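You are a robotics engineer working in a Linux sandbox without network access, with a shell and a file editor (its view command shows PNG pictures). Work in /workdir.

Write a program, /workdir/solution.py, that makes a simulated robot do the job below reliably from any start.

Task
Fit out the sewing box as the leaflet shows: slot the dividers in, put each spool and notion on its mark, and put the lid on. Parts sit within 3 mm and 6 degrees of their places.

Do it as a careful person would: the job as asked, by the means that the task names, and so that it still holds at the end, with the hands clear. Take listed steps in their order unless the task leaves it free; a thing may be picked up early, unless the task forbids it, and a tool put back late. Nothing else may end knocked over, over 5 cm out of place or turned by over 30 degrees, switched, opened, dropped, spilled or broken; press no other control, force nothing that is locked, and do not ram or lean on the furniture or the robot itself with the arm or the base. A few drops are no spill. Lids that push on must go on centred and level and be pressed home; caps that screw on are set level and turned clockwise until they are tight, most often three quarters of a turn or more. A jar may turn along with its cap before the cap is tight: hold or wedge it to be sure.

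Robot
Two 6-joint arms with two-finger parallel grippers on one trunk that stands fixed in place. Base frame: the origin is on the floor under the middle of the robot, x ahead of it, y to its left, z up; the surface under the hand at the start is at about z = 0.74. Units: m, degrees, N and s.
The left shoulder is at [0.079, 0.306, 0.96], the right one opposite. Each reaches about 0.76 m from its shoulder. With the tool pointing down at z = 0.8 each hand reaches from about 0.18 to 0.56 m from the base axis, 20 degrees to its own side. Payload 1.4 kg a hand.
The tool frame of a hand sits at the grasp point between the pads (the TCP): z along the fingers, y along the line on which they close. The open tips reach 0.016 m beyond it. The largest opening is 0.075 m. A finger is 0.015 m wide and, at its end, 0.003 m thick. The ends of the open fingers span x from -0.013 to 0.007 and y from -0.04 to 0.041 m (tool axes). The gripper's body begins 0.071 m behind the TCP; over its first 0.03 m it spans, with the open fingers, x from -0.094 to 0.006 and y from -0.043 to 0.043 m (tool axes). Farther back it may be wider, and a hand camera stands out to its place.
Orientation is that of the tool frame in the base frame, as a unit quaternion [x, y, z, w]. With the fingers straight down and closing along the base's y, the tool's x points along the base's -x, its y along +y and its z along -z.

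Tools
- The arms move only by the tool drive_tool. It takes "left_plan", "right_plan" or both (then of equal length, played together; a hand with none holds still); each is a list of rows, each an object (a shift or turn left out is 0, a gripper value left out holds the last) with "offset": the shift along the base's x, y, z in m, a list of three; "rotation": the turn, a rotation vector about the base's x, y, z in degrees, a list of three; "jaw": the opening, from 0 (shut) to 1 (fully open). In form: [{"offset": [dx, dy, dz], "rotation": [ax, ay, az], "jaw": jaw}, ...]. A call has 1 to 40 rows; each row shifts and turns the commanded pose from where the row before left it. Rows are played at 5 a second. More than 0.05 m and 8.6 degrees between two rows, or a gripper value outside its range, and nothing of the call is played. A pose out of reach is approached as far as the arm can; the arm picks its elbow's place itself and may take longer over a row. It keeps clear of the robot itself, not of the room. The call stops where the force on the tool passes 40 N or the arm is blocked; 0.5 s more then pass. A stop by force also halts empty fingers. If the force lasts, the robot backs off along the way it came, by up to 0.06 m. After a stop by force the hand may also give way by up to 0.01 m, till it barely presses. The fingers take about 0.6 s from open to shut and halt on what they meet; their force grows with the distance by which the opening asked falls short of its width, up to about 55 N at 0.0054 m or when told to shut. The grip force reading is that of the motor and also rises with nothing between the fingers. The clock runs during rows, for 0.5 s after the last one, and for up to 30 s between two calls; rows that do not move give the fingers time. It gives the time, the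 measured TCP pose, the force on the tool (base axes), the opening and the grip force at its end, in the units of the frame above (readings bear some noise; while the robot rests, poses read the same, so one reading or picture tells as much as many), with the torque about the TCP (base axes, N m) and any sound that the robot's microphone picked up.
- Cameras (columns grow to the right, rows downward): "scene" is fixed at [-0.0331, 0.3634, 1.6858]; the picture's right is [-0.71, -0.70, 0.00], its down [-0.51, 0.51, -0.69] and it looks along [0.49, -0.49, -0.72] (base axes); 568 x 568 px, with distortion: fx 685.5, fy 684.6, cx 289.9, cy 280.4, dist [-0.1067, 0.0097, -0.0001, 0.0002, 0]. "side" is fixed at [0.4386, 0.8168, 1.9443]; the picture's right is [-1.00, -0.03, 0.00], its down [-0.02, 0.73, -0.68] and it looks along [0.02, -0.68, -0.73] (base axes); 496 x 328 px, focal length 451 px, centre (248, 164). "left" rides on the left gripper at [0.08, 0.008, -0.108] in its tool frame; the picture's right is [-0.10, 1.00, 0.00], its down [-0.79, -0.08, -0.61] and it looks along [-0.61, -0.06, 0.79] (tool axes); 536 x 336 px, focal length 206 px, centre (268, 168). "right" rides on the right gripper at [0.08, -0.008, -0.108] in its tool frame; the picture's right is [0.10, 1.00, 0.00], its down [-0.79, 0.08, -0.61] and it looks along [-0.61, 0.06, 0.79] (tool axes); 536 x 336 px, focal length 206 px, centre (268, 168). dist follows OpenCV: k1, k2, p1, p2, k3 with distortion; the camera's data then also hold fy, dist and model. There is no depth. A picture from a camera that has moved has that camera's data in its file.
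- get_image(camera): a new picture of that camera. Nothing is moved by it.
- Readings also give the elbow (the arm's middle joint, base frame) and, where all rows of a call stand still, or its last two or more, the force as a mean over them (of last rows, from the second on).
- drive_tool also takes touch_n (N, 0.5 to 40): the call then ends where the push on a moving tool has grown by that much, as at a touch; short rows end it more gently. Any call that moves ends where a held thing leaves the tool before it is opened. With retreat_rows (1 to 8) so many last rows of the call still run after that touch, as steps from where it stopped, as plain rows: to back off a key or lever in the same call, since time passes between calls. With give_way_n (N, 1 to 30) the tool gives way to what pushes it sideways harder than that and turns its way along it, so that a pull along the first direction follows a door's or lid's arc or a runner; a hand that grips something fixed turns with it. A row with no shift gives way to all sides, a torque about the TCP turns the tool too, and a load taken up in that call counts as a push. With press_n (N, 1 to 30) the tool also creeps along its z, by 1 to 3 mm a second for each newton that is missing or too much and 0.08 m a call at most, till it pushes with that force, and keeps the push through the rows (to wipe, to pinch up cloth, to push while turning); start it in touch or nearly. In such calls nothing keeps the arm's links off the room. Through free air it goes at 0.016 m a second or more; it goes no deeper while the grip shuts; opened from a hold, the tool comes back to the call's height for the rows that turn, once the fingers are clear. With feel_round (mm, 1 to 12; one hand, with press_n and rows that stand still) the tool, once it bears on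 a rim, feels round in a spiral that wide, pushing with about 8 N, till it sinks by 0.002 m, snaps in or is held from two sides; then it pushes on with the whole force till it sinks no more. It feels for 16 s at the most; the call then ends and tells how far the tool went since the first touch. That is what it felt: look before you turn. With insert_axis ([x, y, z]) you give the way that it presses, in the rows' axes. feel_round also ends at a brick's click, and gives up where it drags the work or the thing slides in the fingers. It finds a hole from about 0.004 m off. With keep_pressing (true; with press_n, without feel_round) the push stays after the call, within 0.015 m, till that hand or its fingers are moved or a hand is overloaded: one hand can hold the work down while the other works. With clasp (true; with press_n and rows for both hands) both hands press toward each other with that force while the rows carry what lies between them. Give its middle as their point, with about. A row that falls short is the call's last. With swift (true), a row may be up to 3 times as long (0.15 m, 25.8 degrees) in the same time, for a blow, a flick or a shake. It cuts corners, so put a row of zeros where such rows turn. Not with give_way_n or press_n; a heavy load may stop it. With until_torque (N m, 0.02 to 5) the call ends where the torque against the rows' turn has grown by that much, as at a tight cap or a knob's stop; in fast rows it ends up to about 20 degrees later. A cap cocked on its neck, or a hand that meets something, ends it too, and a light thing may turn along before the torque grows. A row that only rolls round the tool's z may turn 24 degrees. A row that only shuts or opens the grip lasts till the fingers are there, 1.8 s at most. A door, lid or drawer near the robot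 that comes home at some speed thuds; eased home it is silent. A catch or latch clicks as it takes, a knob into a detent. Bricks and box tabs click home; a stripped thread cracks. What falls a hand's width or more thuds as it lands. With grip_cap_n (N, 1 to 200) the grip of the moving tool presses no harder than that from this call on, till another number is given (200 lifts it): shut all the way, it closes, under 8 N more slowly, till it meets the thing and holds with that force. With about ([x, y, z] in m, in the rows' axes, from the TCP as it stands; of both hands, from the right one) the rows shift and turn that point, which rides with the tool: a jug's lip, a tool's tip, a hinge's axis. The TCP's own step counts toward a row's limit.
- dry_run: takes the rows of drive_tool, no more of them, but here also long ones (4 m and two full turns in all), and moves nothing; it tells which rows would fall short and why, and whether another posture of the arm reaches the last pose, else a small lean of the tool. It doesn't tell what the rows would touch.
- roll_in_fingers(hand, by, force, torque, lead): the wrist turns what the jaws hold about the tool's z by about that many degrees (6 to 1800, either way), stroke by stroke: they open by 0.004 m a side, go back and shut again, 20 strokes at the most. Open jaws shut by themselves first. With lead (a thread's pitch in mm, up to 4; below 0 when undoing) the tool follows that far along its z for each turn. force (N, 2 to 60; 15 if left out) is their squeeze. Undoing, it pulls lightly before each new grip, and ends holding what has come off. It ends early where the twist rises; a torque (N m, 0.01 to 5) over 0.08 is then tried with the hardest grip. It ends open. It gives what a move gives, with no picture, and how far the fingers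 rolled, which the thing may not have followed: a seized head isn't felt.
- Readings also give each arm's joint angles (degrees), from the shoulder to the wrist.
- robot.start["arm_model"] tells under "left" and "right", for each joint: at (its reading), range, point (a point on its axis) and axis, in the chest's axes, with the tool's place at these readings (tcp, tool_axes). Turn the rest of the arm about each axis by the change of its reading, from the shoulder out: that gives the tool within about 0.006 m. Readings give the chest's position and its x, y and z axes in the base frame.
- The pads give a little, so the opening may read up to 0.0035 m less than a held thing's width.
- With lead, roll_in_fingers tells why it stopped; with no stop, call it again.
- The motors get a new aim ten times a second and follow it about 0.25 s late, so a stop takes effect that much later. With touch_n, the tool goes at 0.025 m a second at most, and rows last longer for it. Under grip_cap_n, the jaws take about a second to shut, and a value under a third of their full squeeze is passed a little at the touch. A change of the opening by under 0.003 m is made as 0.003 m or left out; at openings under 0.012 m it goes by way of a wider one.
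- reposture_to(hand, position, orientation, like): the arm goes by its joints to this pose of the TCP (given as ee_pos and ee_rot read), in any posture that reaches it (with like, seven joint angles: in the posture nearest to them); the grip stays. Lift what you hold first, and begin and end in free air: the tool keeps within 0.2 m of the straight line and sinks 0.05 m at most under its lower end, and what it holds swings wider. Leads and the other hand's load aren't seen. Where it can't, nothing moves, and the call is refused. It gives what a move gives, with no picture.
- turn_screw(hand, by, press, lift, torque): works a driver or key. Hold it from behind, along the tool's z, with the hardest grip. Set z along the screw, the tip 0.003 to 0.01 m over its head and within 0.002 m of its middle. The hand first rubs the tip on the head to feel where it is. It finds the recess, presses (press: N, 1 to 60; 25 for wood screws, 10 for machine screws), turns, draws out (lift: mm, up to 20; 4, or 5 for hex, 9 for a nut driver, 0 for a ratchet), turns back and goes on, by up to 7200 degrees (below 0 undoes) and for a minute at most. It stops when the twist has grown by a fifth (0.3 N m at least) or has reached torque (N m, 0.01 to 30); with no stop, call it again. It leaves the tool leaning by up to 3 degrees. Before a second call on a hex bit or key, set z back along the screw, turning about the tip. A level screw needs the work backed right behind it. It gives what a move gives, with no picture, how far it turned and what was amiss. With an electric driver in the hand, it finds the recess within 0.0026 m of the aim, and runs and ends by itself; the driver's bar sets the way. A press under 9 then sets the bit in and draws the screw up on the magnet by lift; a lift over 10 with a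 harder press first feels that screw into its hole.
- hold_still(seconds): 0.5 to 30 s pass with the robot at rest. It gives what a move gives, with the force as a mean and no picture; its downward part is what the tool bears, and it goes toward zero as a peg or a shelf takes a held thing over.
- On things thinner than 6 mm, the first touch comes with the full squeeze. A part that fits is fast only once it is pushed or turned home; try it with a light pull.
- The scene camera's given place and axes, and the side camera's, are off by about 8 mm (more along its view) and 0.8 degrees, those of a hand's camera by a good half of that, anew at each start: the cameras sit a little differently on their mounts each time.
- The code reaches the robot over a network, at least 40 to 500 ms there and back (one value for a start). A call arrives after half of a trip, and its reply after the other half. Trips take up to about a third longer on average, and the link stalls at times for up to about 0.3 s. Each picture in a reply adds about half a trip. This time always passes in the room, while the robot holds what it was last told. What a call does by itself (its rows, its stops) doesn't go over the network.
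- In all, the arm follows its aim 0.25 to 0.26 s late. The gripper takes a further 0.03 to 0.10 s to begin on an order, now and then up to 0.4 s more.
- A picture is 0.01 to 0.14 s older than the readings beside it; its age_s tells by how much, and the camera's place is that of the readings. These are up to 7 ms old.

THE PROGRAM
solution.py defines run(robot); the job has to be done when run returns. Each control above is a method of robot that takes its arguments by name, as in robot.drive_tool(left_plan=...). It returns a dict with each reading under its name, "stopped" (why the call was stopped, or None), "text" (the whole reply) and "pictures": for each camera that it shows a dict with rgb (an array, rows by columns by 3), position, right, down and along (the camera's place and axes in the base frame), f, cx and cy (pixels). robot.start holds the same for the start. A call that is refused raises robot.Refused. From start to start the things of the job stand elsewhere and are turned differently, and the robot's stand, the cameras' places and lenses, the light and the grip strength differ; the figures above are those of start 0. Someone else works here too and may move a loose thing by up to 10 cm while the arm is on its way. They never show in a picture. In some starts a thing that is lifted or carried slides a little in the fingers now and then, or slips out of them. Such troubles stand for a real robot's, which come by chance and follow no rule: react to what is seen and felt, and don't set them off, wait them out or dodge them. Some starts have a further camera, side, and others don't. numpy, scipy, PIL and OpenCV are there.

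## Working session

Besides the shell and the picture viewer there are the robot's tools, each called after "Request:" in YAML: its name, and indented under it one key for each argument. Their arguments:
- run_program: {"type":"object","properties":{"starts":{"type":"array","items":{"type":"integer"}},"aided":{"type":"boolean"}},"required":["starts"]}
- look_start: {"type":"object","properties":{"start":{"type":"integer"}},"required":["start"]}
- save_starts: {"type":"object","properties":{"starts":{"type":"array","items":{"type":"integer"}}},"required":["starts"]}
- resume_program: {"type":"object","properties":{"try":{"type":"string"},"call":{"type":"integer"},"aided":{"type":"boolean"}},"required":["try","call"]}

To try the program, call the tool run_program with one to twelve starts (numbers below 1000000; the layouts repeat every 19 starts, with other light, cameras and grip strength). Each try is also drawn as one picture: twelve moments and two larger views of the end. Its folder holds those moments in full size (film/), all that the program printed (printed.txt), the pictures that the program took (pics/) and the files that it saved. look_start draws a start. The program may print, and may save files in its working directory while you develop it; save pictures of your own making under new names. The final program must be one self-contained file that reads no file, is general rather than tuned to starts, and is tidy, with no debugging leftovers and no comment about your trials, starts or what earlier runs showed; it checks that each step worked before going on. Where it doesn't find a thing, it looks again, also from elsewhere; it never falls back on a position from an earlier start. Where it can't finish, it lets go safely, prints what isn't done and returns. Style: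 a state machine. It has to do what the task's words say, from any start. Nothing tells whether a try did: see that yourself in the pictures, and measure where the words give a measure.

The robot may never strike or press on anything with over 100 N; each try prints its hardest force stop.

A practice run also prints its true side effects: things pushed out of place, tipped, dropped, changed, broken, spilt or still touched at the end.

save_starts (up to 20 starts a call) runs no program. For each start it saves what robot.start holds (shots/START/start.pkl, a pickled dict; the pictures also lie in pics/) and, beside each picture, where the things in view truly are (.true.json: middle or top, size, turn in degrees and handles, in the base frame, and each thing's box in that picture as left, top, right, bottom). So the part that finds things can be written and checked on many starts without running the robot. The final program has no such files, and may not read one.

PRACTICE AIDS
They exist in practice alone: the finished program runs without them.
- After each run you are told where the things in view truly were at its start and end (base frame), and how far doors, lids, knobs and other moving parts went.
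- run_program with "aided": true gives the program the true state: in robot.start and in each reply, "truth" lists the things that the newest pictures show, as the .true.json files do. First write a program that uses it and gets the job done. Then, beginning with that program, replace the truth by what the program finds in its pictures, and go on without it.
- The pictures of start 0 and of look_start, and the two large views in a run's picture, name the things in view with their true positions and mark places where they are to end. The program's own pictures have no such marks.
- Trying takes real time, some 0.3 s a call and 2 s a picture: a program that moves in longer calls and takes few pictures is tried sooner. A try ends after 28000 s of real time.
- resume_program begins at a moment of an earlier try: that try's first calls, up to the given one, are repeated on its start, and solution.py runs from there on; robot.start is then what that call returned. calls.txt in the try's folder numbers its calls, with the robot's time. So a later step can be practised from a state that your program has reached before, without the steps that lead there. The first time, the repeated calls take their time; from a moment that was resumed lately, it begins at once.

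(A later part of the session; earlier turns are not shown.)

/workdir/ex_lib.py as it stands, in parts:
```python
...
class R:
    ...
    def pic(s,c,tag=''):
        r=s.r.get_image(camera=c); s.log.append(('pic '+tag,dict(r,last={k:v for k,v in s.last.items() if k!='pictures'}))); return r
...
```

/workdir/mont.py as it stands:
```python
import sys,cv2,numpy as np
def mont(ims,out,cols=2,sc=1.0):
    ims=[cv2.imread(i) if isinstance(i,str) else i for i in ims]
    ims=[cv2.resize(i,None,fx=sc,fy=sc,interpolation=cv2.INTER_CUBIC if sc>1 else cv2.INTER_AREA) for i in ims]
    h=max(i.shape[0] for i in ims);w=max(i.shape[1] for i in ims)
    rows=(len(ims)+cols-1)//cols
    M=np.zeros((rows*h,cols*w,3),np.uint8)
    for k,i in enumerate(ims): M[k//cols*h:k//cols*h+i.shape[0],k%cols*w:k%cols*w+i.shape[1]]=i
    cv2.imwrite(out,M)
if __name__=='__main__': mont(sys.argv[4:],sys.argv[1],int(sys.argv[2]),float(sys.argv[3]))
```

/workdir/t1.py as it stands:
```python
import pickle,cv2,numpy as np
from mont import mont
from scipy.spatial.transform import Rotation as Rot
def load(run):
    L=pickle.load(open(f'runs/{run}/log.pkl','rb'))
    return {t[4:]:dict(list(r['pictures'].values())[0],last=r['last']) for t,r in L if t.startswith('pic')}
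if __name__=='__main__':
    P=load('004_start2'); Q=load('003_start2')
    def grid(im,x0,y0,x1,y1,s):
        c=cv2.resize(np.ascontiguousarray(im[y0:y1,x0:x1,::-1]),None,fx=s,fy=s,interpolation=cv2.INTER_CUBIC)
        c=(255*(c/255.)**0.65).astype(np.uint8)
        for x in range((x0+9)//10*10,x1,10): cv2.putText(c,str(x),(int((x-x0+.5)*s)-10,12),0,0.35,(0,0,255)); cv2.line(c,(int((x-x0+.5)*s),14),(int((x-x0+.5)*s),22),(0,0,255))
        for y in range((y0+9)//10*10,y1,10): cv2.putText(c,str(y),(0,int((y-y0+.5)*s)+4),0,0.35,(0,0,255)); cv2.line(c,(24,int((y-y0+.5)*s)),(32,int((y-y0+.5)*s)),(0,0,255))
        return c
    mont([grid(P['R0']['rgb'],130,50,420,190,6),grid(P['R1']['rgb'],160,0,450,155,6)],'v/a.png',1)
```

```bash
cd /workdir; cat > vis0.py <<'E'
import numpy as np, cv2
from scipy.spatial.transform import Rotation as Rot
MM=1e-3
PAINT={'walnut':(105,75,55),'liner':(215,218,212),'beech':(215,195,160),'teal':(60,165,165),'blue':(45,75,170),'pink':(215,135,170),'yellow':(210,180,45),
 'hole':(45,35,22),'board':(70,120,95),'table':(205,188,145),'black':(45,47,50),'purple':(85,50,135),'white':(205,205,205),'brass':(135,105,25),'red':(175,30,40),'green':(60,125,60),'steel':(170,175,175),'tape':(195,170,40)}
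NAMES=list(PAINT); COL=np.array([PAINT[n] for n in NAMES],float)
def unit(v): return v/np.linalg.norm(v,axis=-1,keepdims=True)
def inv(T):
    I=np.eye(4); I[:3,:3]=T[:3,:3].T; I[:3,3]=-T[:3,:3].T@T[:3,3]; return I
def app(T,P): return P@T[:3,:3].T+T[:3,3]
def se(x):
    T=np.eye(4); T[:3,:3]=Rot.from_rotvec(x[3:]).as_matrix(); T[:3,3]=x[:3]; return T
class Shape:
    def __init__(s,blocks=(),rounds=(),step=4.0):
        s.lo=np.array([b[0] for b in blocks],float).reshape(-1,3)*MM; s.hi=np.array([b[1] for b in blocks],float).reshape(-1,3)*MM
        s.lo,s.hi=np.minimum(s.lo,s.hi),np.maximum(s.lo,s.hi)
        s.rounds=np.array([r[:6] for r in rounds],float).reshape(-1,6)*MM
        s.paint=np.array([NAMES.index(p[-1]) for p in list(blocks)+list(rounds)]); s.step=step*MM
        P=[];D=[]
        for lo,hi in zip(s.lo,s.hi):
            for a in range(3):
                n=int((hi[a]-lo[a])/s.step+0.6137)
                if not n: continue
                for u in (lo,hi):
                    for v in (lo,hi):
                        p=np.empty((n,3)); p[:,a]=lo[a]+(hi[a]-lo[a])*(np.arange(n)+.5)/n; p[:,(a+1)%3]=u[(a+1)%3]; p[:,(a+2)%3]=v[(a+2)%3]
                        P.append(p); D.append(np.tile(np.eye(3)[a],(n,1)))
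        for x,y,z0,z1,r0,r1 in s.rounds:
            for z,r in ((z0,r0),(z1,r1)):
                n=max(8,int(2*np.pi*r/s.step*1.5+.37)); a=np.arange(n)*2*np.pi/n
                P.append(np.c_[x+r*np.cos(a),y+r*np.sin(a),np.full(n,z)]); D.append(np.c_[-np.sin(a),np.cos(a),0*a])
        s.P=np.vstack(P); s.D=np.vstack(D)
    def outline(s,eye):
        P=[s.P];D=[s.D]
        for x,y,z0,z1,r0,r1 in s.rounds:
            n=int((z1-z0)/s.step*1.5+.6137)
            if not n: continue
            k=(r1-r0)/(z1-z0); d=np.hypot(eye[0]-x,eye[1]-y); c=np.clip((r0+k*(eye[2]-z0))/d,-1,1)
            for sg in (-1,1):
                a=np.arctan2(eye[1]-y,eye[0]-x)+sg*np.arccos(c); e=np.array([np.cos(a),np.sin(a),0])
                A=np.array([x,y,z0])+r0*e; B=np.array([x,y,z1])+r1*e
                P.append(A+np.outer((np.arange(n)+.5)/n,B-A)); D.append(np.tile(unit(B-A),(n,1)))
        return np.vstack(P),np.vstack(D)
    def cast(s,eye,d):
        N=len(d); T=[];Nn=[]
        with np.errstate(all='ignore'):
            if len(s.lo):
                a=(s.lo-eye)[None]/d[:,None]; b=(s.hi-eye)[None]/d[:,None]
                tn=np.minimum(a,b); t0=tn.max(2); t1=np.maximum(a,b).min(2)
                T.append(np.where((t0<=t1)&(t0>0),t0,np.inf))
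            if len(s.rounds):
                x,y,z0,z1,r0,r1=s.rounds.T; k=(r1-r0)/(z1-z0); ox=eye[0]-x; oy=eye[1]-y; ro=r0+k*(eye[2]-z0)
                dx,dy,dz=d[:,0:1],d[:,1:2],d[:,2:3]
                A=dx*dx+dy*dy-(k*dz)**2; B=ox*dx+oy*dy-ro*k*dz; C=ox*ox+oy*oy-ro*ro
                ts=(-B-np.sqrt(B*B-A*C))/A; z=eye[2]+ts*dz
                ts=np.where((ts>0)&(z>=z0)&(z<=z1),ts,np.inf)
                zc=np.where(dz<0,z1,z0); rc=np.where(dz<0,r1,r0); tc=(zc-eye[2])/dz
                tc=np.where((tc>0)&((ox+tc*dx)**2+(oy+tc*dy)**2<=rc*rc),tc,np.inf)
                T.append(np.minimum(ts,tc))
        T=np.hstack(T); i=T.argmin(1); t=T[np.arange(N),i]; n=np.zeros((N,3)); nb=len(s.lo); hit=np.isfinite(t)
        m=np.flatnonzero(hit&(i<nb))
        if len(m): ax=tn[m,i[m]].argmax(1); n[m,ax]=-np.sign(d[m,ax])
        m=np.flatnonzero(hit&(i>=nb))
        if len(m):
            j=i[m]-nb; cap=tc[m,j]<=ts[m,j]; p=eye+d[m]*t[m,None]
            rad=unit(np.c_[p[:,0]-x[j],p[:,1]-y[j]]+1e-9)
            n[m]=np.where(cap[:,None],np.c_[0*rad,-np.sign(d[m,2])],unit(np.c_[rad,-k[j]]))
        return t,s.paint[i],n
class View:
    def __init__(s,pic):
        s.img=pic['rgb'].astype(np.float32); s.f=np.array([pic['f'],pic.get('fy',pic['f'])]); s.c=np.array([pic['cx'],pic['cy']])-0.5
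        s.k=pic['dist'][:2] if 'dist' in pic else (0,0)
        s.T=np.eye(4); s.T[:3,:3]=Rot.from_matrix(np.array([pic['right'],pic['down'],pic['along']]).T).as_matrix(); s.T[:3,3]=pic['position']; s.T0=s.T.copy()
        s.mask=np.zeros(s.img.shape[:2],np.uint8)
    def pix(s,C):
        xy=C[:,:2]/np.maximum(C[:,2:],1e-3); r2=np.minimum((xy*xy).sum(1,keepdims=True),2)
        return xy*(1+s.k[0]*r2+s.k[1]*r2*r2)*s.f+s.c
    def project(s,P): return s.pix(app(inv(s.T),P))
    def rays(s,uv):
        xy=x0=(uv-s.c)/s.f
        for _ in range(4 if s.k[0] else 0):
            r2=(xy*xy).sum(1,keepdims=True); xy=x0/(1+s.k[0]*r2+s.k[1]*r2*r2)
        return unit(np.c_[xy,np.ones(len(xy))])@s.T[:3,:3].T
def trace(view,bodies,d,ground=0.74):
    eye=view.T[:3,3]; t=np.where(d[:,2]<0,(ground-eye[2])/np.minimum(d[:,2],-1e-6),9.); m=np.full(len(d),NAMES.index('table')); n=np.tile([0,0,1.],(len(d),1))
    for sh,T in bodies:
        t1,m1,n1=sh.cast(app(inv(T),eye),d@T[:3,:3]); c=t1<t
        t[c]=t1[c]; m[c]=m1[c]; n[c]=n1[c]@T[:3,:3].T
    return t,m,n
def shade(m,n): return COL[m]*(0.68+0.32*n[:,2:])
def samples(view,bodies,k,mind=0.18):
    sh,T=bodies[k]; eye=view.T[:3,3]; P,D=sh.outline(app(inv(T),eye)); W=app(T,P); C=app(inv(view.T),W); uv=view.pix(C); h,w=view.mask.shape
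    idx=np.flatnonzero((C[:,2]>0.02)&(uv[:,0]>3)&(uv[:,0]<w-4)&(uv[:,1]>3)&(uv[:,1]<h-4))
    idx=idx[view.mask[uv[idx,1].round().astype(int),uv[idx,0].round().astype(int)]==0]
    dist=np.linalg.norm(W[idx]-eye,axis=1); t,_,_=trace(view,bodies,unit(W[idx]-eye)); idx=idx[t>dist-0.0012]
    tg=view.project(W[idx]+1e-4*D[idx]@T[:3,:3].T)-uv[idx]; tg=unit(tg+1e-12); nr=np.c_[-tg[:,1],tg[:,0]]; uv=uv[idx]
    offs=np.array([-1.8,-.3,.3,1.8]); t,m,n=trace(view,bodies,view.rays((uv[None]+offs[:,None,None]*nr[None]).reshape(-1,2)))
    c=np.log(shade(m,n)+15).reshape(4,-1,3); dif=c[2]-c[1]; mag=np.linalg.norm(dif,axis=1); m=m.reshape(4,-1)
    ok=(mag>mind)&(np.linalg.norm(c[0]-c[1],axis=1)<.45*mag)&(np.linalg.norm(c[3]-c[2],axis=1)<.45*mag)
    raw=np.exp(c[2])-np.exp(c[1])
    return dict(idx=idx[ok],P=P[idx[ok]],uv=uv[ok],n=nr[ok],dir=unit(raw[ok]),mag=mag[ok],m=m[1:3,ok])
def measure(view,S,reach):
    t=np.arange(-reach-1,reach+1.01,.5); tg=np.c_[S['n'][:,1],-S['n'][:,0]]
    pr=0
    for o in (-1,0,1):
        q=((S['uv']+o*.8*tg)[:,None]+t[None,:,None]*S['n'][:,None]).astype(np.float32)
        pr=pr+cv2.remap(view.img,q[...,0],q[...,1],cv2.INTER_CUBIC,borderMode=cv2.BORDER_REPLICATE)/3
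    v=(pr*S['dir'][:,None]).sum(2); g=(v[:,3:]+v[:,2:-1]-v[:,1:-2]-v[:,:-3])/2; tt=(t[3:]+t[:-3])/2
    lum=np.linalg.norm(pr[:,3:]+pr[:,:-3],axis=2)/2+25; rel=g/lum
    pk=(g[:,1:-1]>=g[:,:-2])&(g[:,1:-1]>g[:,2:])
    sc=np.where(pk,np.minimum(rel[:,1:-1],.25*S['mag'][:,None])*np.exp(-.5*(tt[1:-1]/reach)**2),-1)
    j=sc.argmax(1)+1; r=np.arange(len(j)); a,b,c=g[r,j-1],g[r,j],g[r,j+1]
    off=tt[j]+.5*.5*(a-c)/np.minimum(a-2*b+c,-1e-6)
    w=np.where(sc[r,j-1]>0.03,np.clip(rel[r,j]/0.2,0,1),0)
    return np.where(w>0,off,0),w
def draw(view,bodies,Ss=(),sc=3,crop=None):
    im=cv2.resize((255*(view.img[...,::-1]/255)**.75).astype(np.uint8),None,fx=sc,fy=sc,interpolation=cv2.INTER_CUBIC)
    for S in Ss:
        for i,p in enumerate(S['uv']):
            good='w' not in S or (S['w'][i]>0 and abs(S['off'][i])<0.7)
            cv2.circle(im,tuple(((p+.5)*sc*16-8).astype(int)),16,(0,255,0) if good else (0,0,255),-1,cv2.LINE_AA,4)
    if crop: im=im[crop[1]*sc:crop[3]*sc,crop[0]*sc:crop[2]*sc]
    return im
def flat(x,y,z,yaw):
    T=se(np.array([x,y,z,0,0,np.radians(yaw)])); return T
E
cat > geo.py <<'E'
from vis0 import *
BOX=dict(ox=113,oy=73,ix=105,iy=65,lx=108.5,ly=68.5,sh=30,top=36,fl=4,ribx=35,riby=0,gap=2.6,ribw=3,ribd=3.5,ribz=32,py=36,p0=-86,p1=-54,p2=-16,p3=16,pt=54,ps=85,pr=2.6,pz=30,dr=12.5,tr=5,tz=20,sr=12.5,sir=9.5,sz=23,ty=36,sy=36)
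def boxshape(g):
    g=type('G',(),g); B=[((-g.ix,-g.iy,0),(g.ix,g.iy,g.fl),'liner')]; R=[]
    for s in (-1,1):
        B+=[((-g.ox,s*g.iy,0),(g.ox,s*g.oy,g.sh),'walnut'),((s*g.ix,-g.iy,0),(s*g.ox,g.iy,g.sh),'walnut'),
            ((-g.lx,s*g.iy,g.sh),(g.lx,s*g.ly,g.top),'walnut'),((s*g.ix,-g.iy,g.sh),(s*g.lx,g.iy,g.top),'walnut')]
        for u in (-1,1):
            B.append(((s*g.ix,g.riby+u*g.gap,g.fl),(s*(g.ix-g.ribd),g.riby+u*(g.gap+g.ribw),g.ribz),'walnut'))
            for v in (-1,1): B.append(((v*g.ribx+u*g.gap,s*g.iy,g.fl),(v*g.ribx+u*(g.gap+g.ribw),s*(g.iy-g.ribd),g.ribz),'walnut'))
    for x,c in zip((g.p0,g.p1,g.p2,g.p3),('teal','blue','pink','yellow')):
        R+=[(x,g.py,g.fl,g.fl+.1,g.dr,g.dr,c),(x,g.py,g.fl,g.pz-2,g.pr,g.pr,'beech'),(x,g.py,g.pz-2,g.pz,g.pr,g.pr-1,'beech')]
    R+=[(g.pt,g.ty,g.fl,g.tz-3,g.tr,g.tr,'beech'),(g.pt,g.ty,g.tz-3,g.tz,g.tr,g.tr-1.5,'beech'),(g.ps,g.sy,g.fl,g.sz,g.sr,g.sr,'beech'),(g.ps,g.sy,g.sz,g.sz+.05,g.sir,g.sir,'hole')]
    return Shape(B,R)
BOARD=Shape([((-400,-155,0),(400,155,8),'board')],step=10)
def darkmask(v):
    im=cv2.GaussianBlur(v.img,(0,0),1); m=((im.max(2)<85)&(im.max(2)-im.min(2)<13)).astype(np.uint8); m[:125]=0
    m=cv2.morphologyEx(m,cv2.MORPH_OPEN,np.ones((3,3),np.uint8)); n,l=cv2.connectedComponents(m); k=np.bincount(l[300:,150:380].ravel()); k[0]=0
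    v.mask=cv2.dilate((l==k.argmax()).astype(np.uint8),np.ones((9,9),np.uint8))
E
cat > t2.py <<'E'
from geo import *
from t1 import load
from mont import mont
import pickle
from scipy.optimize import least_squares
np.set_printoptions(precision=2,suppress=True,linewidth=170)
P=load('004_start2'); Q=load('003_start2')
TB=flat(.588,-.128,.748,-90); bod=[(boxshape(BOX),TB),(BOARD,flat(.548,-.128,.74,-90))]
V={k:View(P[k]) for k in ['R0','R1','R2','R3','R4','R5','R10','L9']}; V.update({'Q'+k:View(Q[k]) for k in ['2','3','4','5','6']})
for v in V.values(): darkmask(v)
mont([draw(v,bod,[samples(v,bod,0)],1) for v in V.values()],'v/a.png',3,1.1)
E
python3 t2.py
```

```text
(no output)
```

View /workdir/v/a.png

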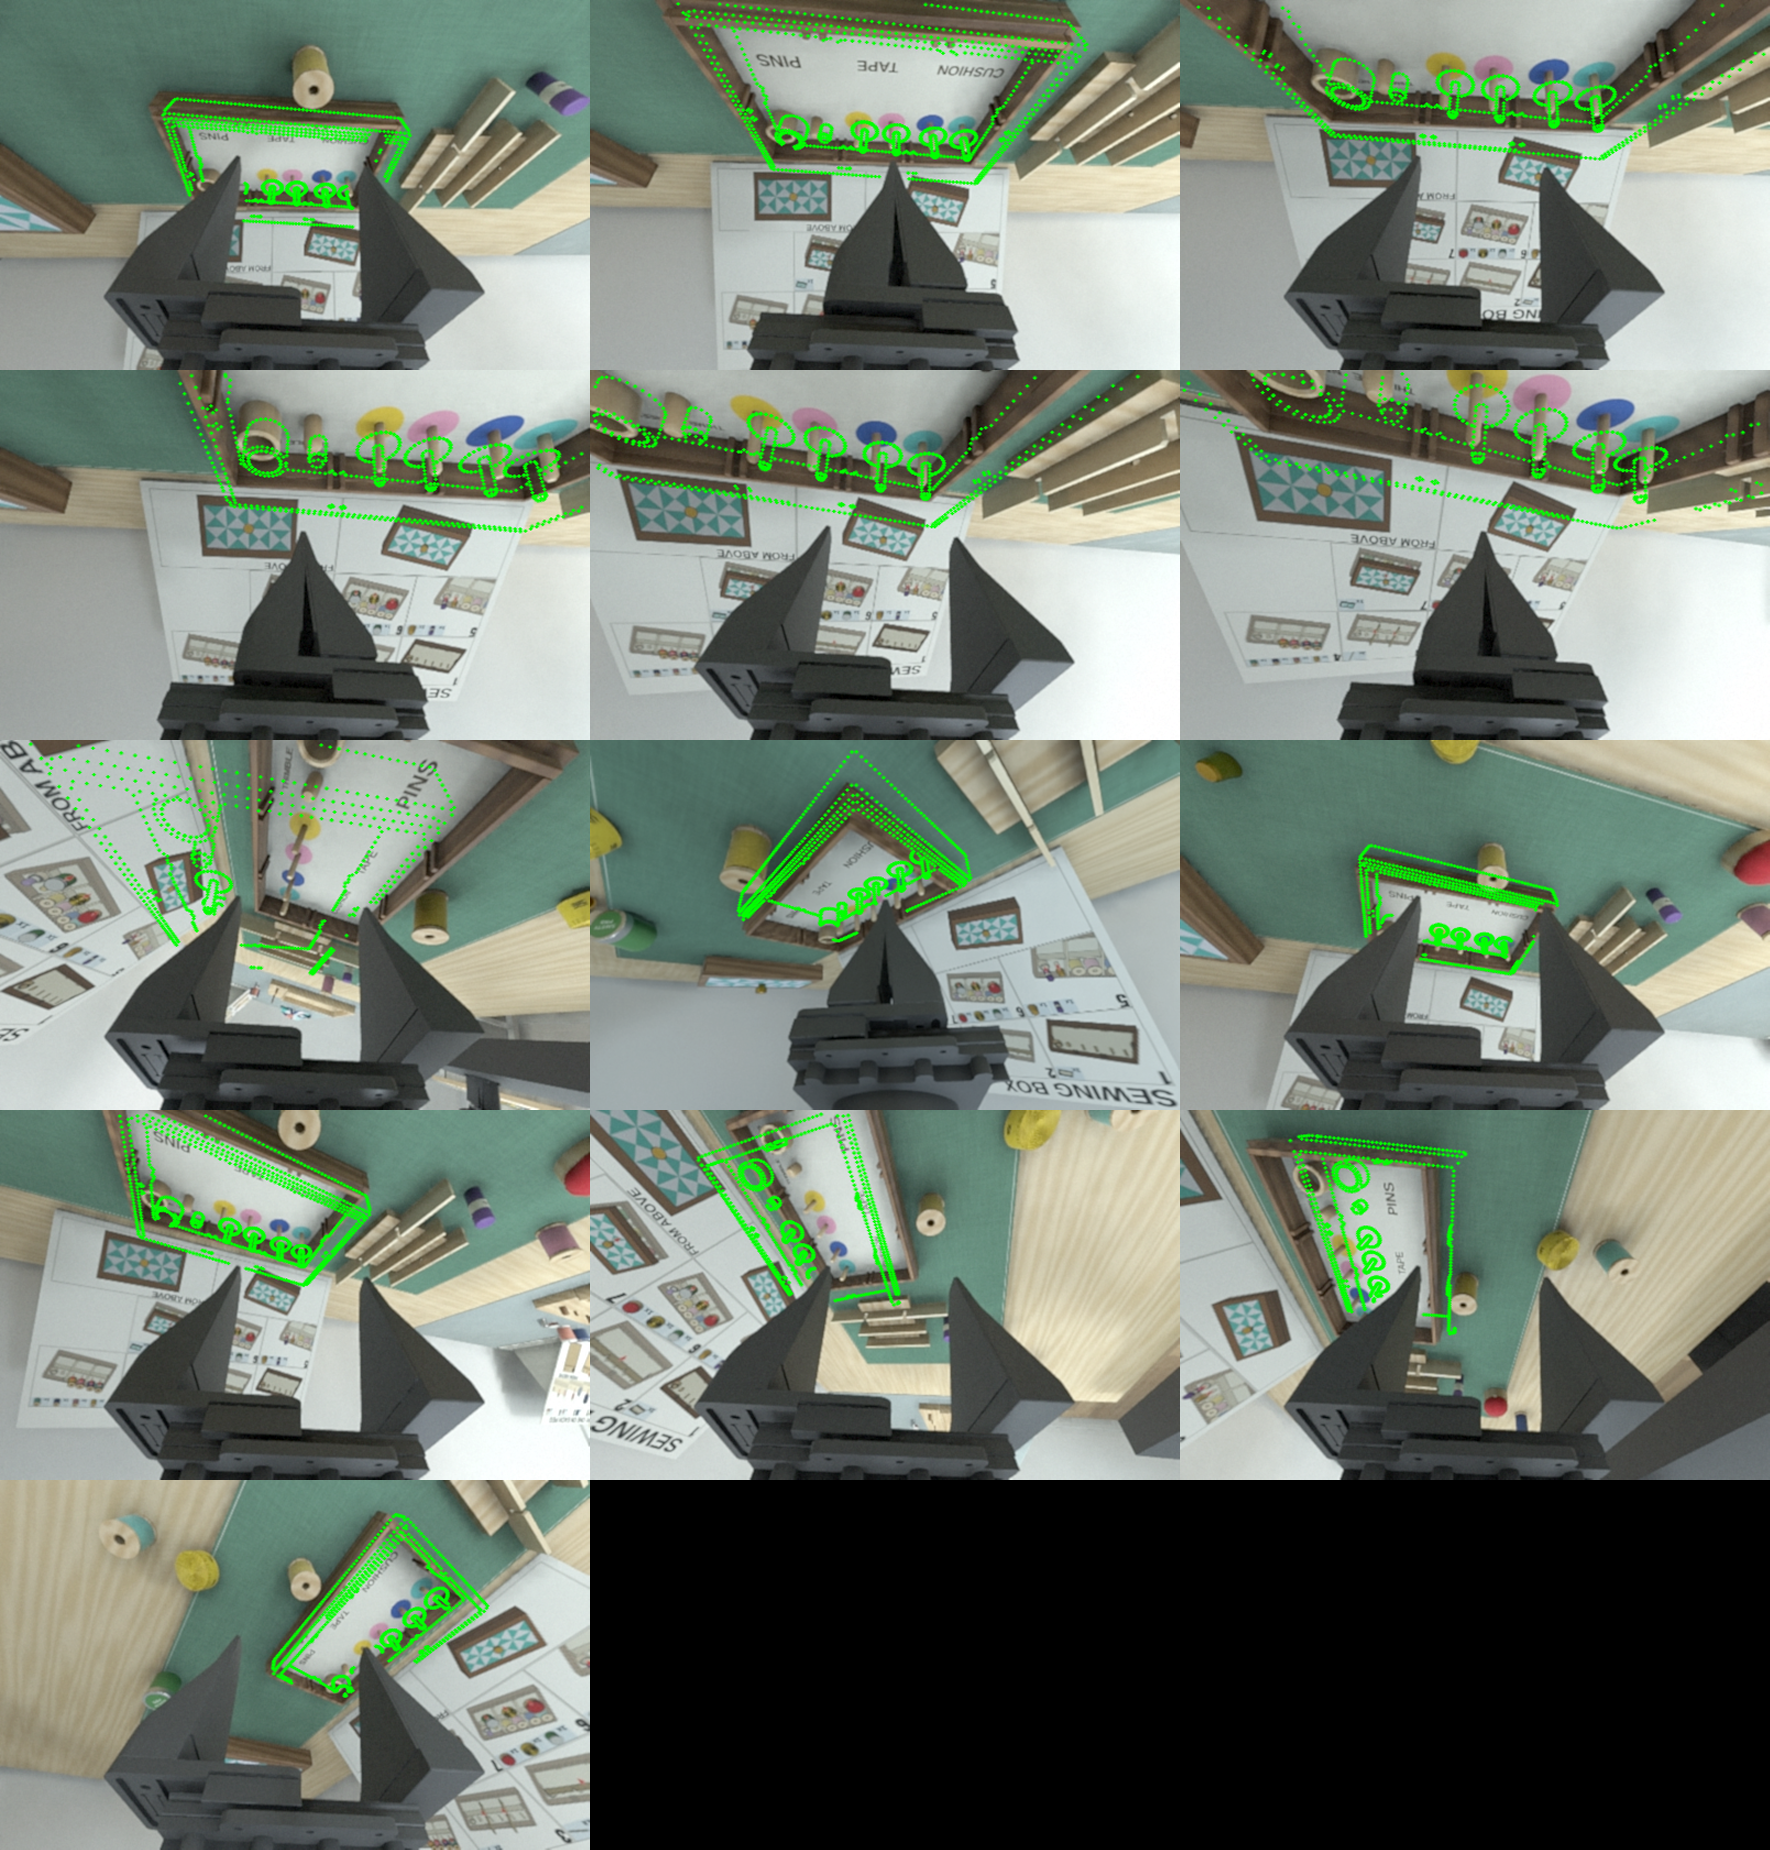

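```bash
cd /workdir; cat >> geo.py <<'E'
def camfit(v,bod,ks,reaches,prior=(0.02,0.06),T0=None):
    T0=v.T.copy() if T0 is None else T0
    for reach in reaches:
        Ss=[samples(v,bod,k) for k in ks]
        for S in Ss: S['off'],S['w']=measure(v,S,reach)
        W=np.vstack([app(bod[k][1],S['P']) for k,S in zip(ks,Ss)]); n=np.vstack([S['n'] for S in Ss]); w=np.hstack([S['w'] for S in Ss])
        tgt=np.vstack([S['uv']+S['off'][:,None]*S['n'] for S in Ss])
        for it in range(4):
            C=app(inv(v.T),W); r=((v.pix(C)-tgt)*n).sum(1)
            g=np.c_[n*v.f/C[:,2:],-(n*v.f*C[:,:2]).sum(1)/C[:,2]**2]; J=-np.c_[g,np.cross(C,g)]
            ww=w/(1+(r/(.25*reach))**2)**2/(.5+.2*reach)**2
            E=inv(T0)@v.T; e=np.r_[E[:3,3],Rot.from_matrix(E[:3,:3]).as_rotvec()]; L=np.diag(1/np.repeat(prior,3)**2)
            v.T=v.T@se(-np.linalg.solve(J.T@(J*ww[:,None])+L,J.T@(ww*r)+L@e))
    return Ss,float((w*(abs(r)<.8)).sum()/max(len(w),1)),len(w)
def discinit(v,bod,g):
    hsv=cv2.cvtColor(v.img.astype(np.uint8),cv2.COLOR_RGB2HSV); H,S,V=[hsv[...,i].astype(int) for i in range(3)]
    M=[(abs(H-89)<6)&(S>90)&(V>110),(abs(H-113)<8)&(S>130),(abs(H-163)<12)&(S>45)&(V>110),(abs(H-26)<5)&(S>150)&(V>120)]
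    W=app(bod[0][1],np.array([[g[k],g['py'],g['fl']] for k in ('p0','p1','p2','p3')])*MM); uv=v.project(W); A=[];B=[]
    for m,u,w in zip(M,uv,W):
        n,l,st,c=cv2.connectedComponentsWithStats(m.astype(np.uint8)); ok=np.flatnonzero(st[:,4]>25)[1:]
        if len(ok):
            i=ok[np.argmin(np.linalg.norm(c[ok]-u,axis=1)-.5*np.sqrt(st[ok,4]))]
            if np.linalg.norm(c[i]-u)<90: A.append(w);B.append(c[i])
    from scipy.optimize import least_squares
    A=np.array(A);B=np.array(B);T=v.T.copy()
    def f(x):
        v.T=T@se(x); return np.r_[(v.project(A)-B).ravel()/2,x/np.repeat([.012,.05],3)]
    f(least_squares(f,np.zeros(6),loss='cauchy').x)
E
cat > t2.py <<'E'
from geo import *
from t1 import load
from mont import mont
import pickle
np.set_printoptions(precision=2,suppress=True,linewidth=170)
P=load('004_start2'); Q=load('003_start2')
TB=flat(.588,-.128,.748,-90); bod=[(boxshape(BOX),TB),(BOARD,flat(.548,-.128,.74,-90))]
V={k:View(P[k]) for k in ['R0','R1','R2','R3','R4','R5','R10','L9']}; V.update({'Q'+k:View(Q[k]) for k in ['2','3','4','5','6']})
ims=[]; rng=np.random.default_rng(0)
for k,v in V.items():
    darkmask(v); discinit(v,bod,BOX); T=v.T.copy(); best=(-1,)
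    c=np.eye(4); c[:3,3]=app(TB,np.array([-.03,.036,.004]))
    for i in range(8):
        v.T=c@se(np.r_[rng.normal(0,.002,3),rng.normal(0,.06,3)]*(i>0))@inv(c)@T
        Ss,q,n=camfit(v,bod,[0],[10,7,5,3])
        if q*n>best[0]: best=(q*n,v.T.copy())
    v.T=best[1]; Ss,q,n=camfit(v,bod,[0],[3,2,2])
    print(k,q,n,(v.T-v.T0)[:3,3]*1e3,Rot.from_matrix(v.T[:3,:3]@v.T0[:3,:3].T).as_rotvec(degrees=True))
    ims.append(draw(v,bod,Ss,2)[:420,130:950])
pickle.dump(V,open('v/V.pkl','wb'))
mont(ims,'v/a.png',3,.75)
E
time python3 t2.py
```

```text
R0 0.45578767494735944 842 [-5.83 13.64 -8.5 ] [ 0.67 -4.98 -2.55]
R1 0.3536819219588492 1004 [ 8.38  4.19 -0.47] [ 2.12 -1.1  -1.4 ]
R2 0.3578443769842124 826 [ 2.77  5.56 -0.66] [ 2.31 -3.08 -1.42]
R3 0.3669799859025365 746 [-0.76  5.62 -1.54] [ 1.22 -4.25 -2.2 ]
R4 0.37911673805790774 710 [ 2.58  3.06 -2.59] [ 3.25 -3.58 -0.96]
R5 0.23966650008663903 675 [-12.95  10.89  15.79] [-1.2  -2.42 -5.75]
R10 0.34027697753360886 688 [27.29 20.05 45.28] [  2.06 -13.05  -1.46]
L9 0.47316034617490443 889 [-3.    3.05  5.24] [ 4.71  1.05 -0.3 ]
Q2 0.5004496674808996 787 [ -9.59  -1.16 -22.23] [ 1.7  -3.07 -1.51]
Q3 0.4176410567702956 1001 [ -0.91   5.69 -16.01] [ 2.97 -5.68 -1.48]
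Q4 0.40622213865988793 922 [ 9.78 30.53 14.58] [-0.08 -4.09 -3.71]
Q5 0.3890039301840751 909 [-10.78  16.49  -1.37] [-2.8   4.55 -3.57]
Q6 0.4569616355429763 886 [ -5.85 -11.61   4.33] [ 4.14 -3.87 -0.96]
real	0m19.187s
user	0m16.717s
sys	0m2.661s
```

View /workdir/v/a.png

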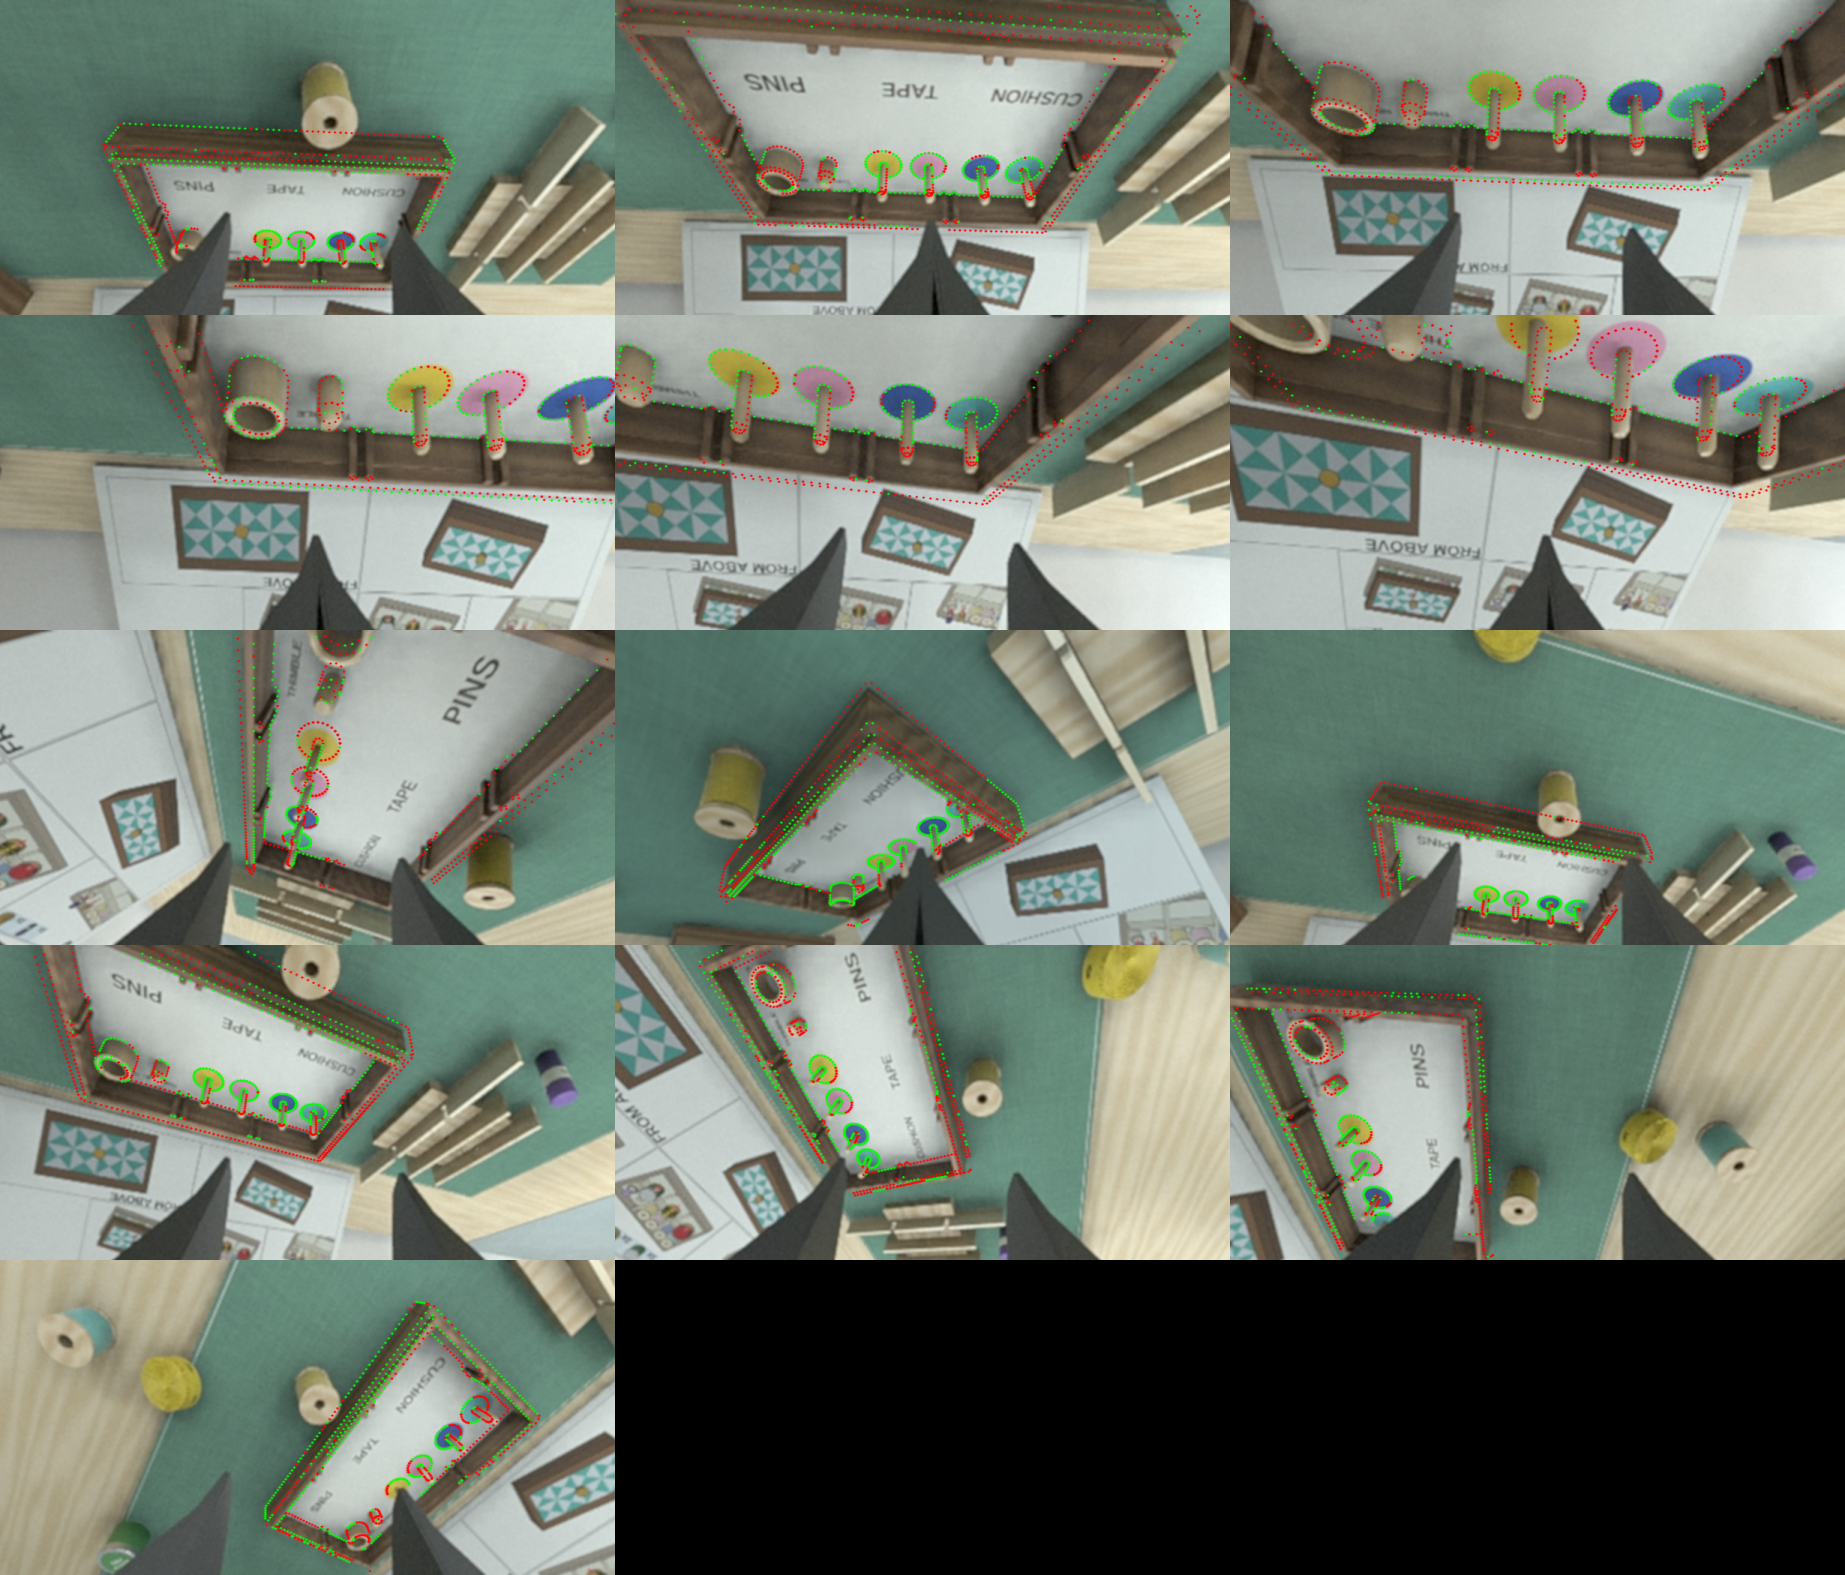

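```bash
cd /workdir; cat >> geo.py <<'E'
def bundle(V,mk,g,free,k,reaches,camprior=(0.03,0.1),gp=2.0,fitf=False,ks=None):
    """mk(g)->bodies; optimise camera poses and the free numbers of g on bodies ks"""
    g=dict(g); g0=dict(g); ks=ks or [k]
    for reach in reaches:
        bod=mk(g); alt=[mk(dict(g,**{f:g[f]+1e-3})) for f in free]; nf=len(free)+1; N=nf+6*len(V); H=np.zeros((N,N)); b=np.zeros(N); out={}; tot=[]
        for i,(name,v) in enumerate(V.items()):
          out[name]=[]
          for k in ks:
            S=samples(v,bod,k)
            if not len(S['idx']): continue
            S['off'],S['w']=measure(v,S,reach); out[name].append(S); n=S['n']; r=-S['off']; eye=v.T[:3,3]
            W=app(bod[k][1],S['P']); C=app(inv(v.T),W); gg=np.c_[n*v.f/C[:,2:],-(n*v.f*C[:,:2]).sum(1)/C[:,2]**2]
            J=np.zeros((len(r),N)); J[:,nf+6*i:nf+6*i+6]=-np.c_[gg,np.cross(C,gg)]
            for j,a in enumerate(alt):
                P2,_=a[k][0].outline(app(inv(a[k][1]),eye)); J[:,j]=((v.project(app(a[k][1],P2[S['idx']]))-S['uv'])*n).sum(1)/1e-3
            if fitf: J[:,nf-1]=((S['uv']-v.c)*n).sum(1)/v.f[0]
            ww=S['w']/(1+(r/(.3*reach))**2)**2; H+=J.T@(J*ww[:,None]); b+=J.T@(ww*r); tot+=list(abs(r[S['w']>0]))
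        d=np.r_[np.full(nf,1/gp**2),np.tile(1/np.repeat(camprior,3)**2,len(V))]
        x=-np.linalg.solve(H+np.diag(d),b)
        for j,f in enumerate(free): g[f]+=x[j]
        for i,v in enumerate(V.values()): v.T=v.T@se(x[nf+6*i:nf+6*i+6]); v.f=v.f+x[nf-1]
    sd=np.sqrt(np.diag(np.linalg.inv(H+np.diag(d))))*.5
    print('median',np.median(tot),'f',v.f[0],' '.join(f'{f}={g[f]:.2f}({sd[j]:.2f})' for j,f in enumerate(free)))
    return g,out
E
cat > t3.py <<'E'
from geo import *
from mont import mont
import pickle
np.set_printoptions(precision=2,suppress=True,linewidth=170)
V=pickle.load(open('v/V.pkl','rb')); TB=flat(.588,-.128,.748,-90)
mk=lambda g:[(boxshape(g),TB),(BOARD,flat(.548,-.128,.74,-90))]
g=dict(BOX,top=36,fl=6,pz=36,sh=30,tz=22,sz=24,ribz=34,py=38,ty=38,sy=38)
for v in V.values(): camfit(v,mk(g),[0],[8,6,5,4,3])
free=[k for k in g if k not in('ox','oy','top')]
for it in range(3):
    g,out=bundle(V,mk,g,free,0,[6]*6+[4]*8+[2]*6)
    rng=np.random.default_rng(it); bod=mk(g)
    for k,v in V.items():
        T=v.T.copy(); best=(-1,); c=np.eye(4); c[:3,3]=app(TB,np.array([-.03,.036,.004]))
        for i in range(6):
            v.T=c@se(np.r_[rng.normal(0,.001,3),rng.normal(0,.04,3)]*(i>0))@inv(c)@T
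            Ss,q,n=camfit(v,bod,[0],[8,5,3,2])
            if q*n>best[0]: best=(q*n,v.T.copy())
        v.T=best[1]
g,out=bundle(V,mk,g,free,0,[2]*10)
for k,v in V.items(): print(k,(v.T-v.T0)[:3,3]*1e3,Rot.from_matrix(v.T[:3,:3]@v.T0[:3,:3].T).as_rotvec(degrees=True),np.mean(abs(out[k][0]['off'])<.7))
pickle.dump((V,g),open('v/V2.pkl','wb'))
mont([draw(V[k],bod,out[k],3)[:540,330:1350] for k in ['R0','R1','R3','R4','Q5','R10']],'v/a.png',2,.9)
E
time python3 t3.py
```

```text
median 0.21480631181395543 f 206.4 ix=106.03(0.06) iy=66.05(0.06) lx=109.72(0.07) ly=69.98(0.06) sh=26.10(0.11) fl=8.71(0.04) ribx=35.92(0.05) riby=0.22(0.08) gap=2.66(0.05) ribw=3.61(0.07) ribd=3.62(0.05) ribz=35.61(0.07) py=34.16(0.05) p0=-88.01(0.06) p1=-55.31(0.05) p2=-16.35(0.05) p3=16.43(0.04) pt=56.51(0.06) ps=87.68(0.06) pr=3.11(0.02) pz=38.89(0.05) dr=13.36(0.02) tr=5.36(0.04) tz=28.55(0.10) sr=12.62(0.04) sir=8.91(0.03) sz=27.49(0.06) ty=34.49(0.08) sy=34.65(0.08)
median 0.2037190758384559 f 206.4 ix=105.49(0.05) iy=65.30(0.04) lx=109.10(0.06) ly=69.13(0.05) sh=27.70(0.08) fl=8.84(0.03) ribx=35.78(0.04) riby=0.15(0.07) gap=2.62(0.05) ribw=3.58(0.07) ribd=3.54(0.05) ribz=35.56(0.07) py=33.72(0.04) p0=-87.52(0.05) p1=-55.02(0.04) p2=-16.29(0.04) p3=16.31(0.04) pt=56.18(0.06) ps=87.20(0.05) pr=3.11(0.02) pz=38.85(0.05) dr=13.28(0.02) tr=5.32(0.04) tz=28.54(0.09) sr=12.57(0.04) sir=8.85(0.03) sz=27.50(0.06) ty=34.09(0.07) sy=34.30(0.07)
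median 0.20353326624299006 f 206.4 ix=105.48(0.05) iy=65.30(0.04) lx=109.09(0.06) ly=69.12(0.05) sh=27.71(0.08) fl=8.84(0.03) ribx=35.78(0.04) riby=0.15(0.08) gap=2.62(0.05) ribw=3.58(0.07) ribd=3.54(0.05) ribz=35.57(0.07) py=33.72(0.04) p0=-87.52(0.05) p1=-55.02(0.04) p2=-16.29(0.04) p3=16.31(0.04) pt=56.18(0.06) ps=87.20(0.05) pr=3.11(0.02) pz=38.85(0.05) dr=13.28(0.02) tr=5.32(0.04) tz=28.55(0.09) sr=12.57(0.04) sir=8.85(0.03) sz=27.50(0.06) ty=34.09(0.07) sy=34.29(0.07)
median 0.20238805554141895 f 206.4 ix=105.48(0.05) iy=65.30(0.04) lx=109.09(0.06) ly=69.13(0.05) sh=27.69(0.08) fl=8.84(0.03) ribx=35.78(0.04) riby=0.15(0.07) gap=2.63(0.05) ribw=3.58(0.07) ribd=3.54(0.05) ribz=35.56(0.07) py=33.71(0.04) p0=-87.51(0.05) p1=-55.02(0.04) p2=-16.29(0.04) p3=16.31(0.04) pt=56.17(0.06) ps=87.19(0.05) pr=3.11(0.02) pz=38.85(0.05) dr=13.27(0.02) tr=5.32(0.04) tz=28.54(0.09) sr=12.57(0.04) sir=8.85(0.03) sz=27.48(0.06) ty=34.08(0.07) sy=34.30(0.07)
R0 [-11.25   3.03 -11.94] [ 2.47 -6.57 -1.33] 0.8024830699774267
R1 [-10.67   2.59  -8.5 ] [ 2.5  -6.18 -1.15] 0.8762886597938144
R2 [-7.42  3.21 -1.73] [ 2.79 -6.23 -0.89] 0.9097387173396675
R3 [-6.3   0.75 -0.59] [ 1.97 -6.35 -1.07] 0.9120310478654593
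R4 [-7.03  3.22 -0.38] [ 3.3  -5.82 -0.82] 0.92
R5 [-5.95  2.18  3.6 ] [ 2.48 -6.   -0.91] 0.9015384615384615
R10 [16.18  8.49 51.84] [  3.25 -16.77  -1.18] 0.908
L9 [-5.01  8.49  5.36] [ 3.6   0.51 -0.88] 0.7800875273522976
Q2 [-18.     0.34 -18.73] [ 1.45 -3.97 -1.6 ] 0.7771156138259833
Q3 [-7.05  5.86 -7.82] [ 2.75 -5.74 -1.43] 0.8558994197292069
Q4 [-12.2    7.19  -1.49] [ 3.71 -9.2  -1.35] 0.9039812646370023
Q5 [-31.96  -1.3  -24.87] [ 0.62 -2.04 -1.24] 0.8709349593495935
Q6 [-12.56  -1.24  -4.05] [ 2.31 -5.81 -1.38] 0.8673575129533678
real	1m31.372s
user	2m15.490s
sys	0m7.528s
```

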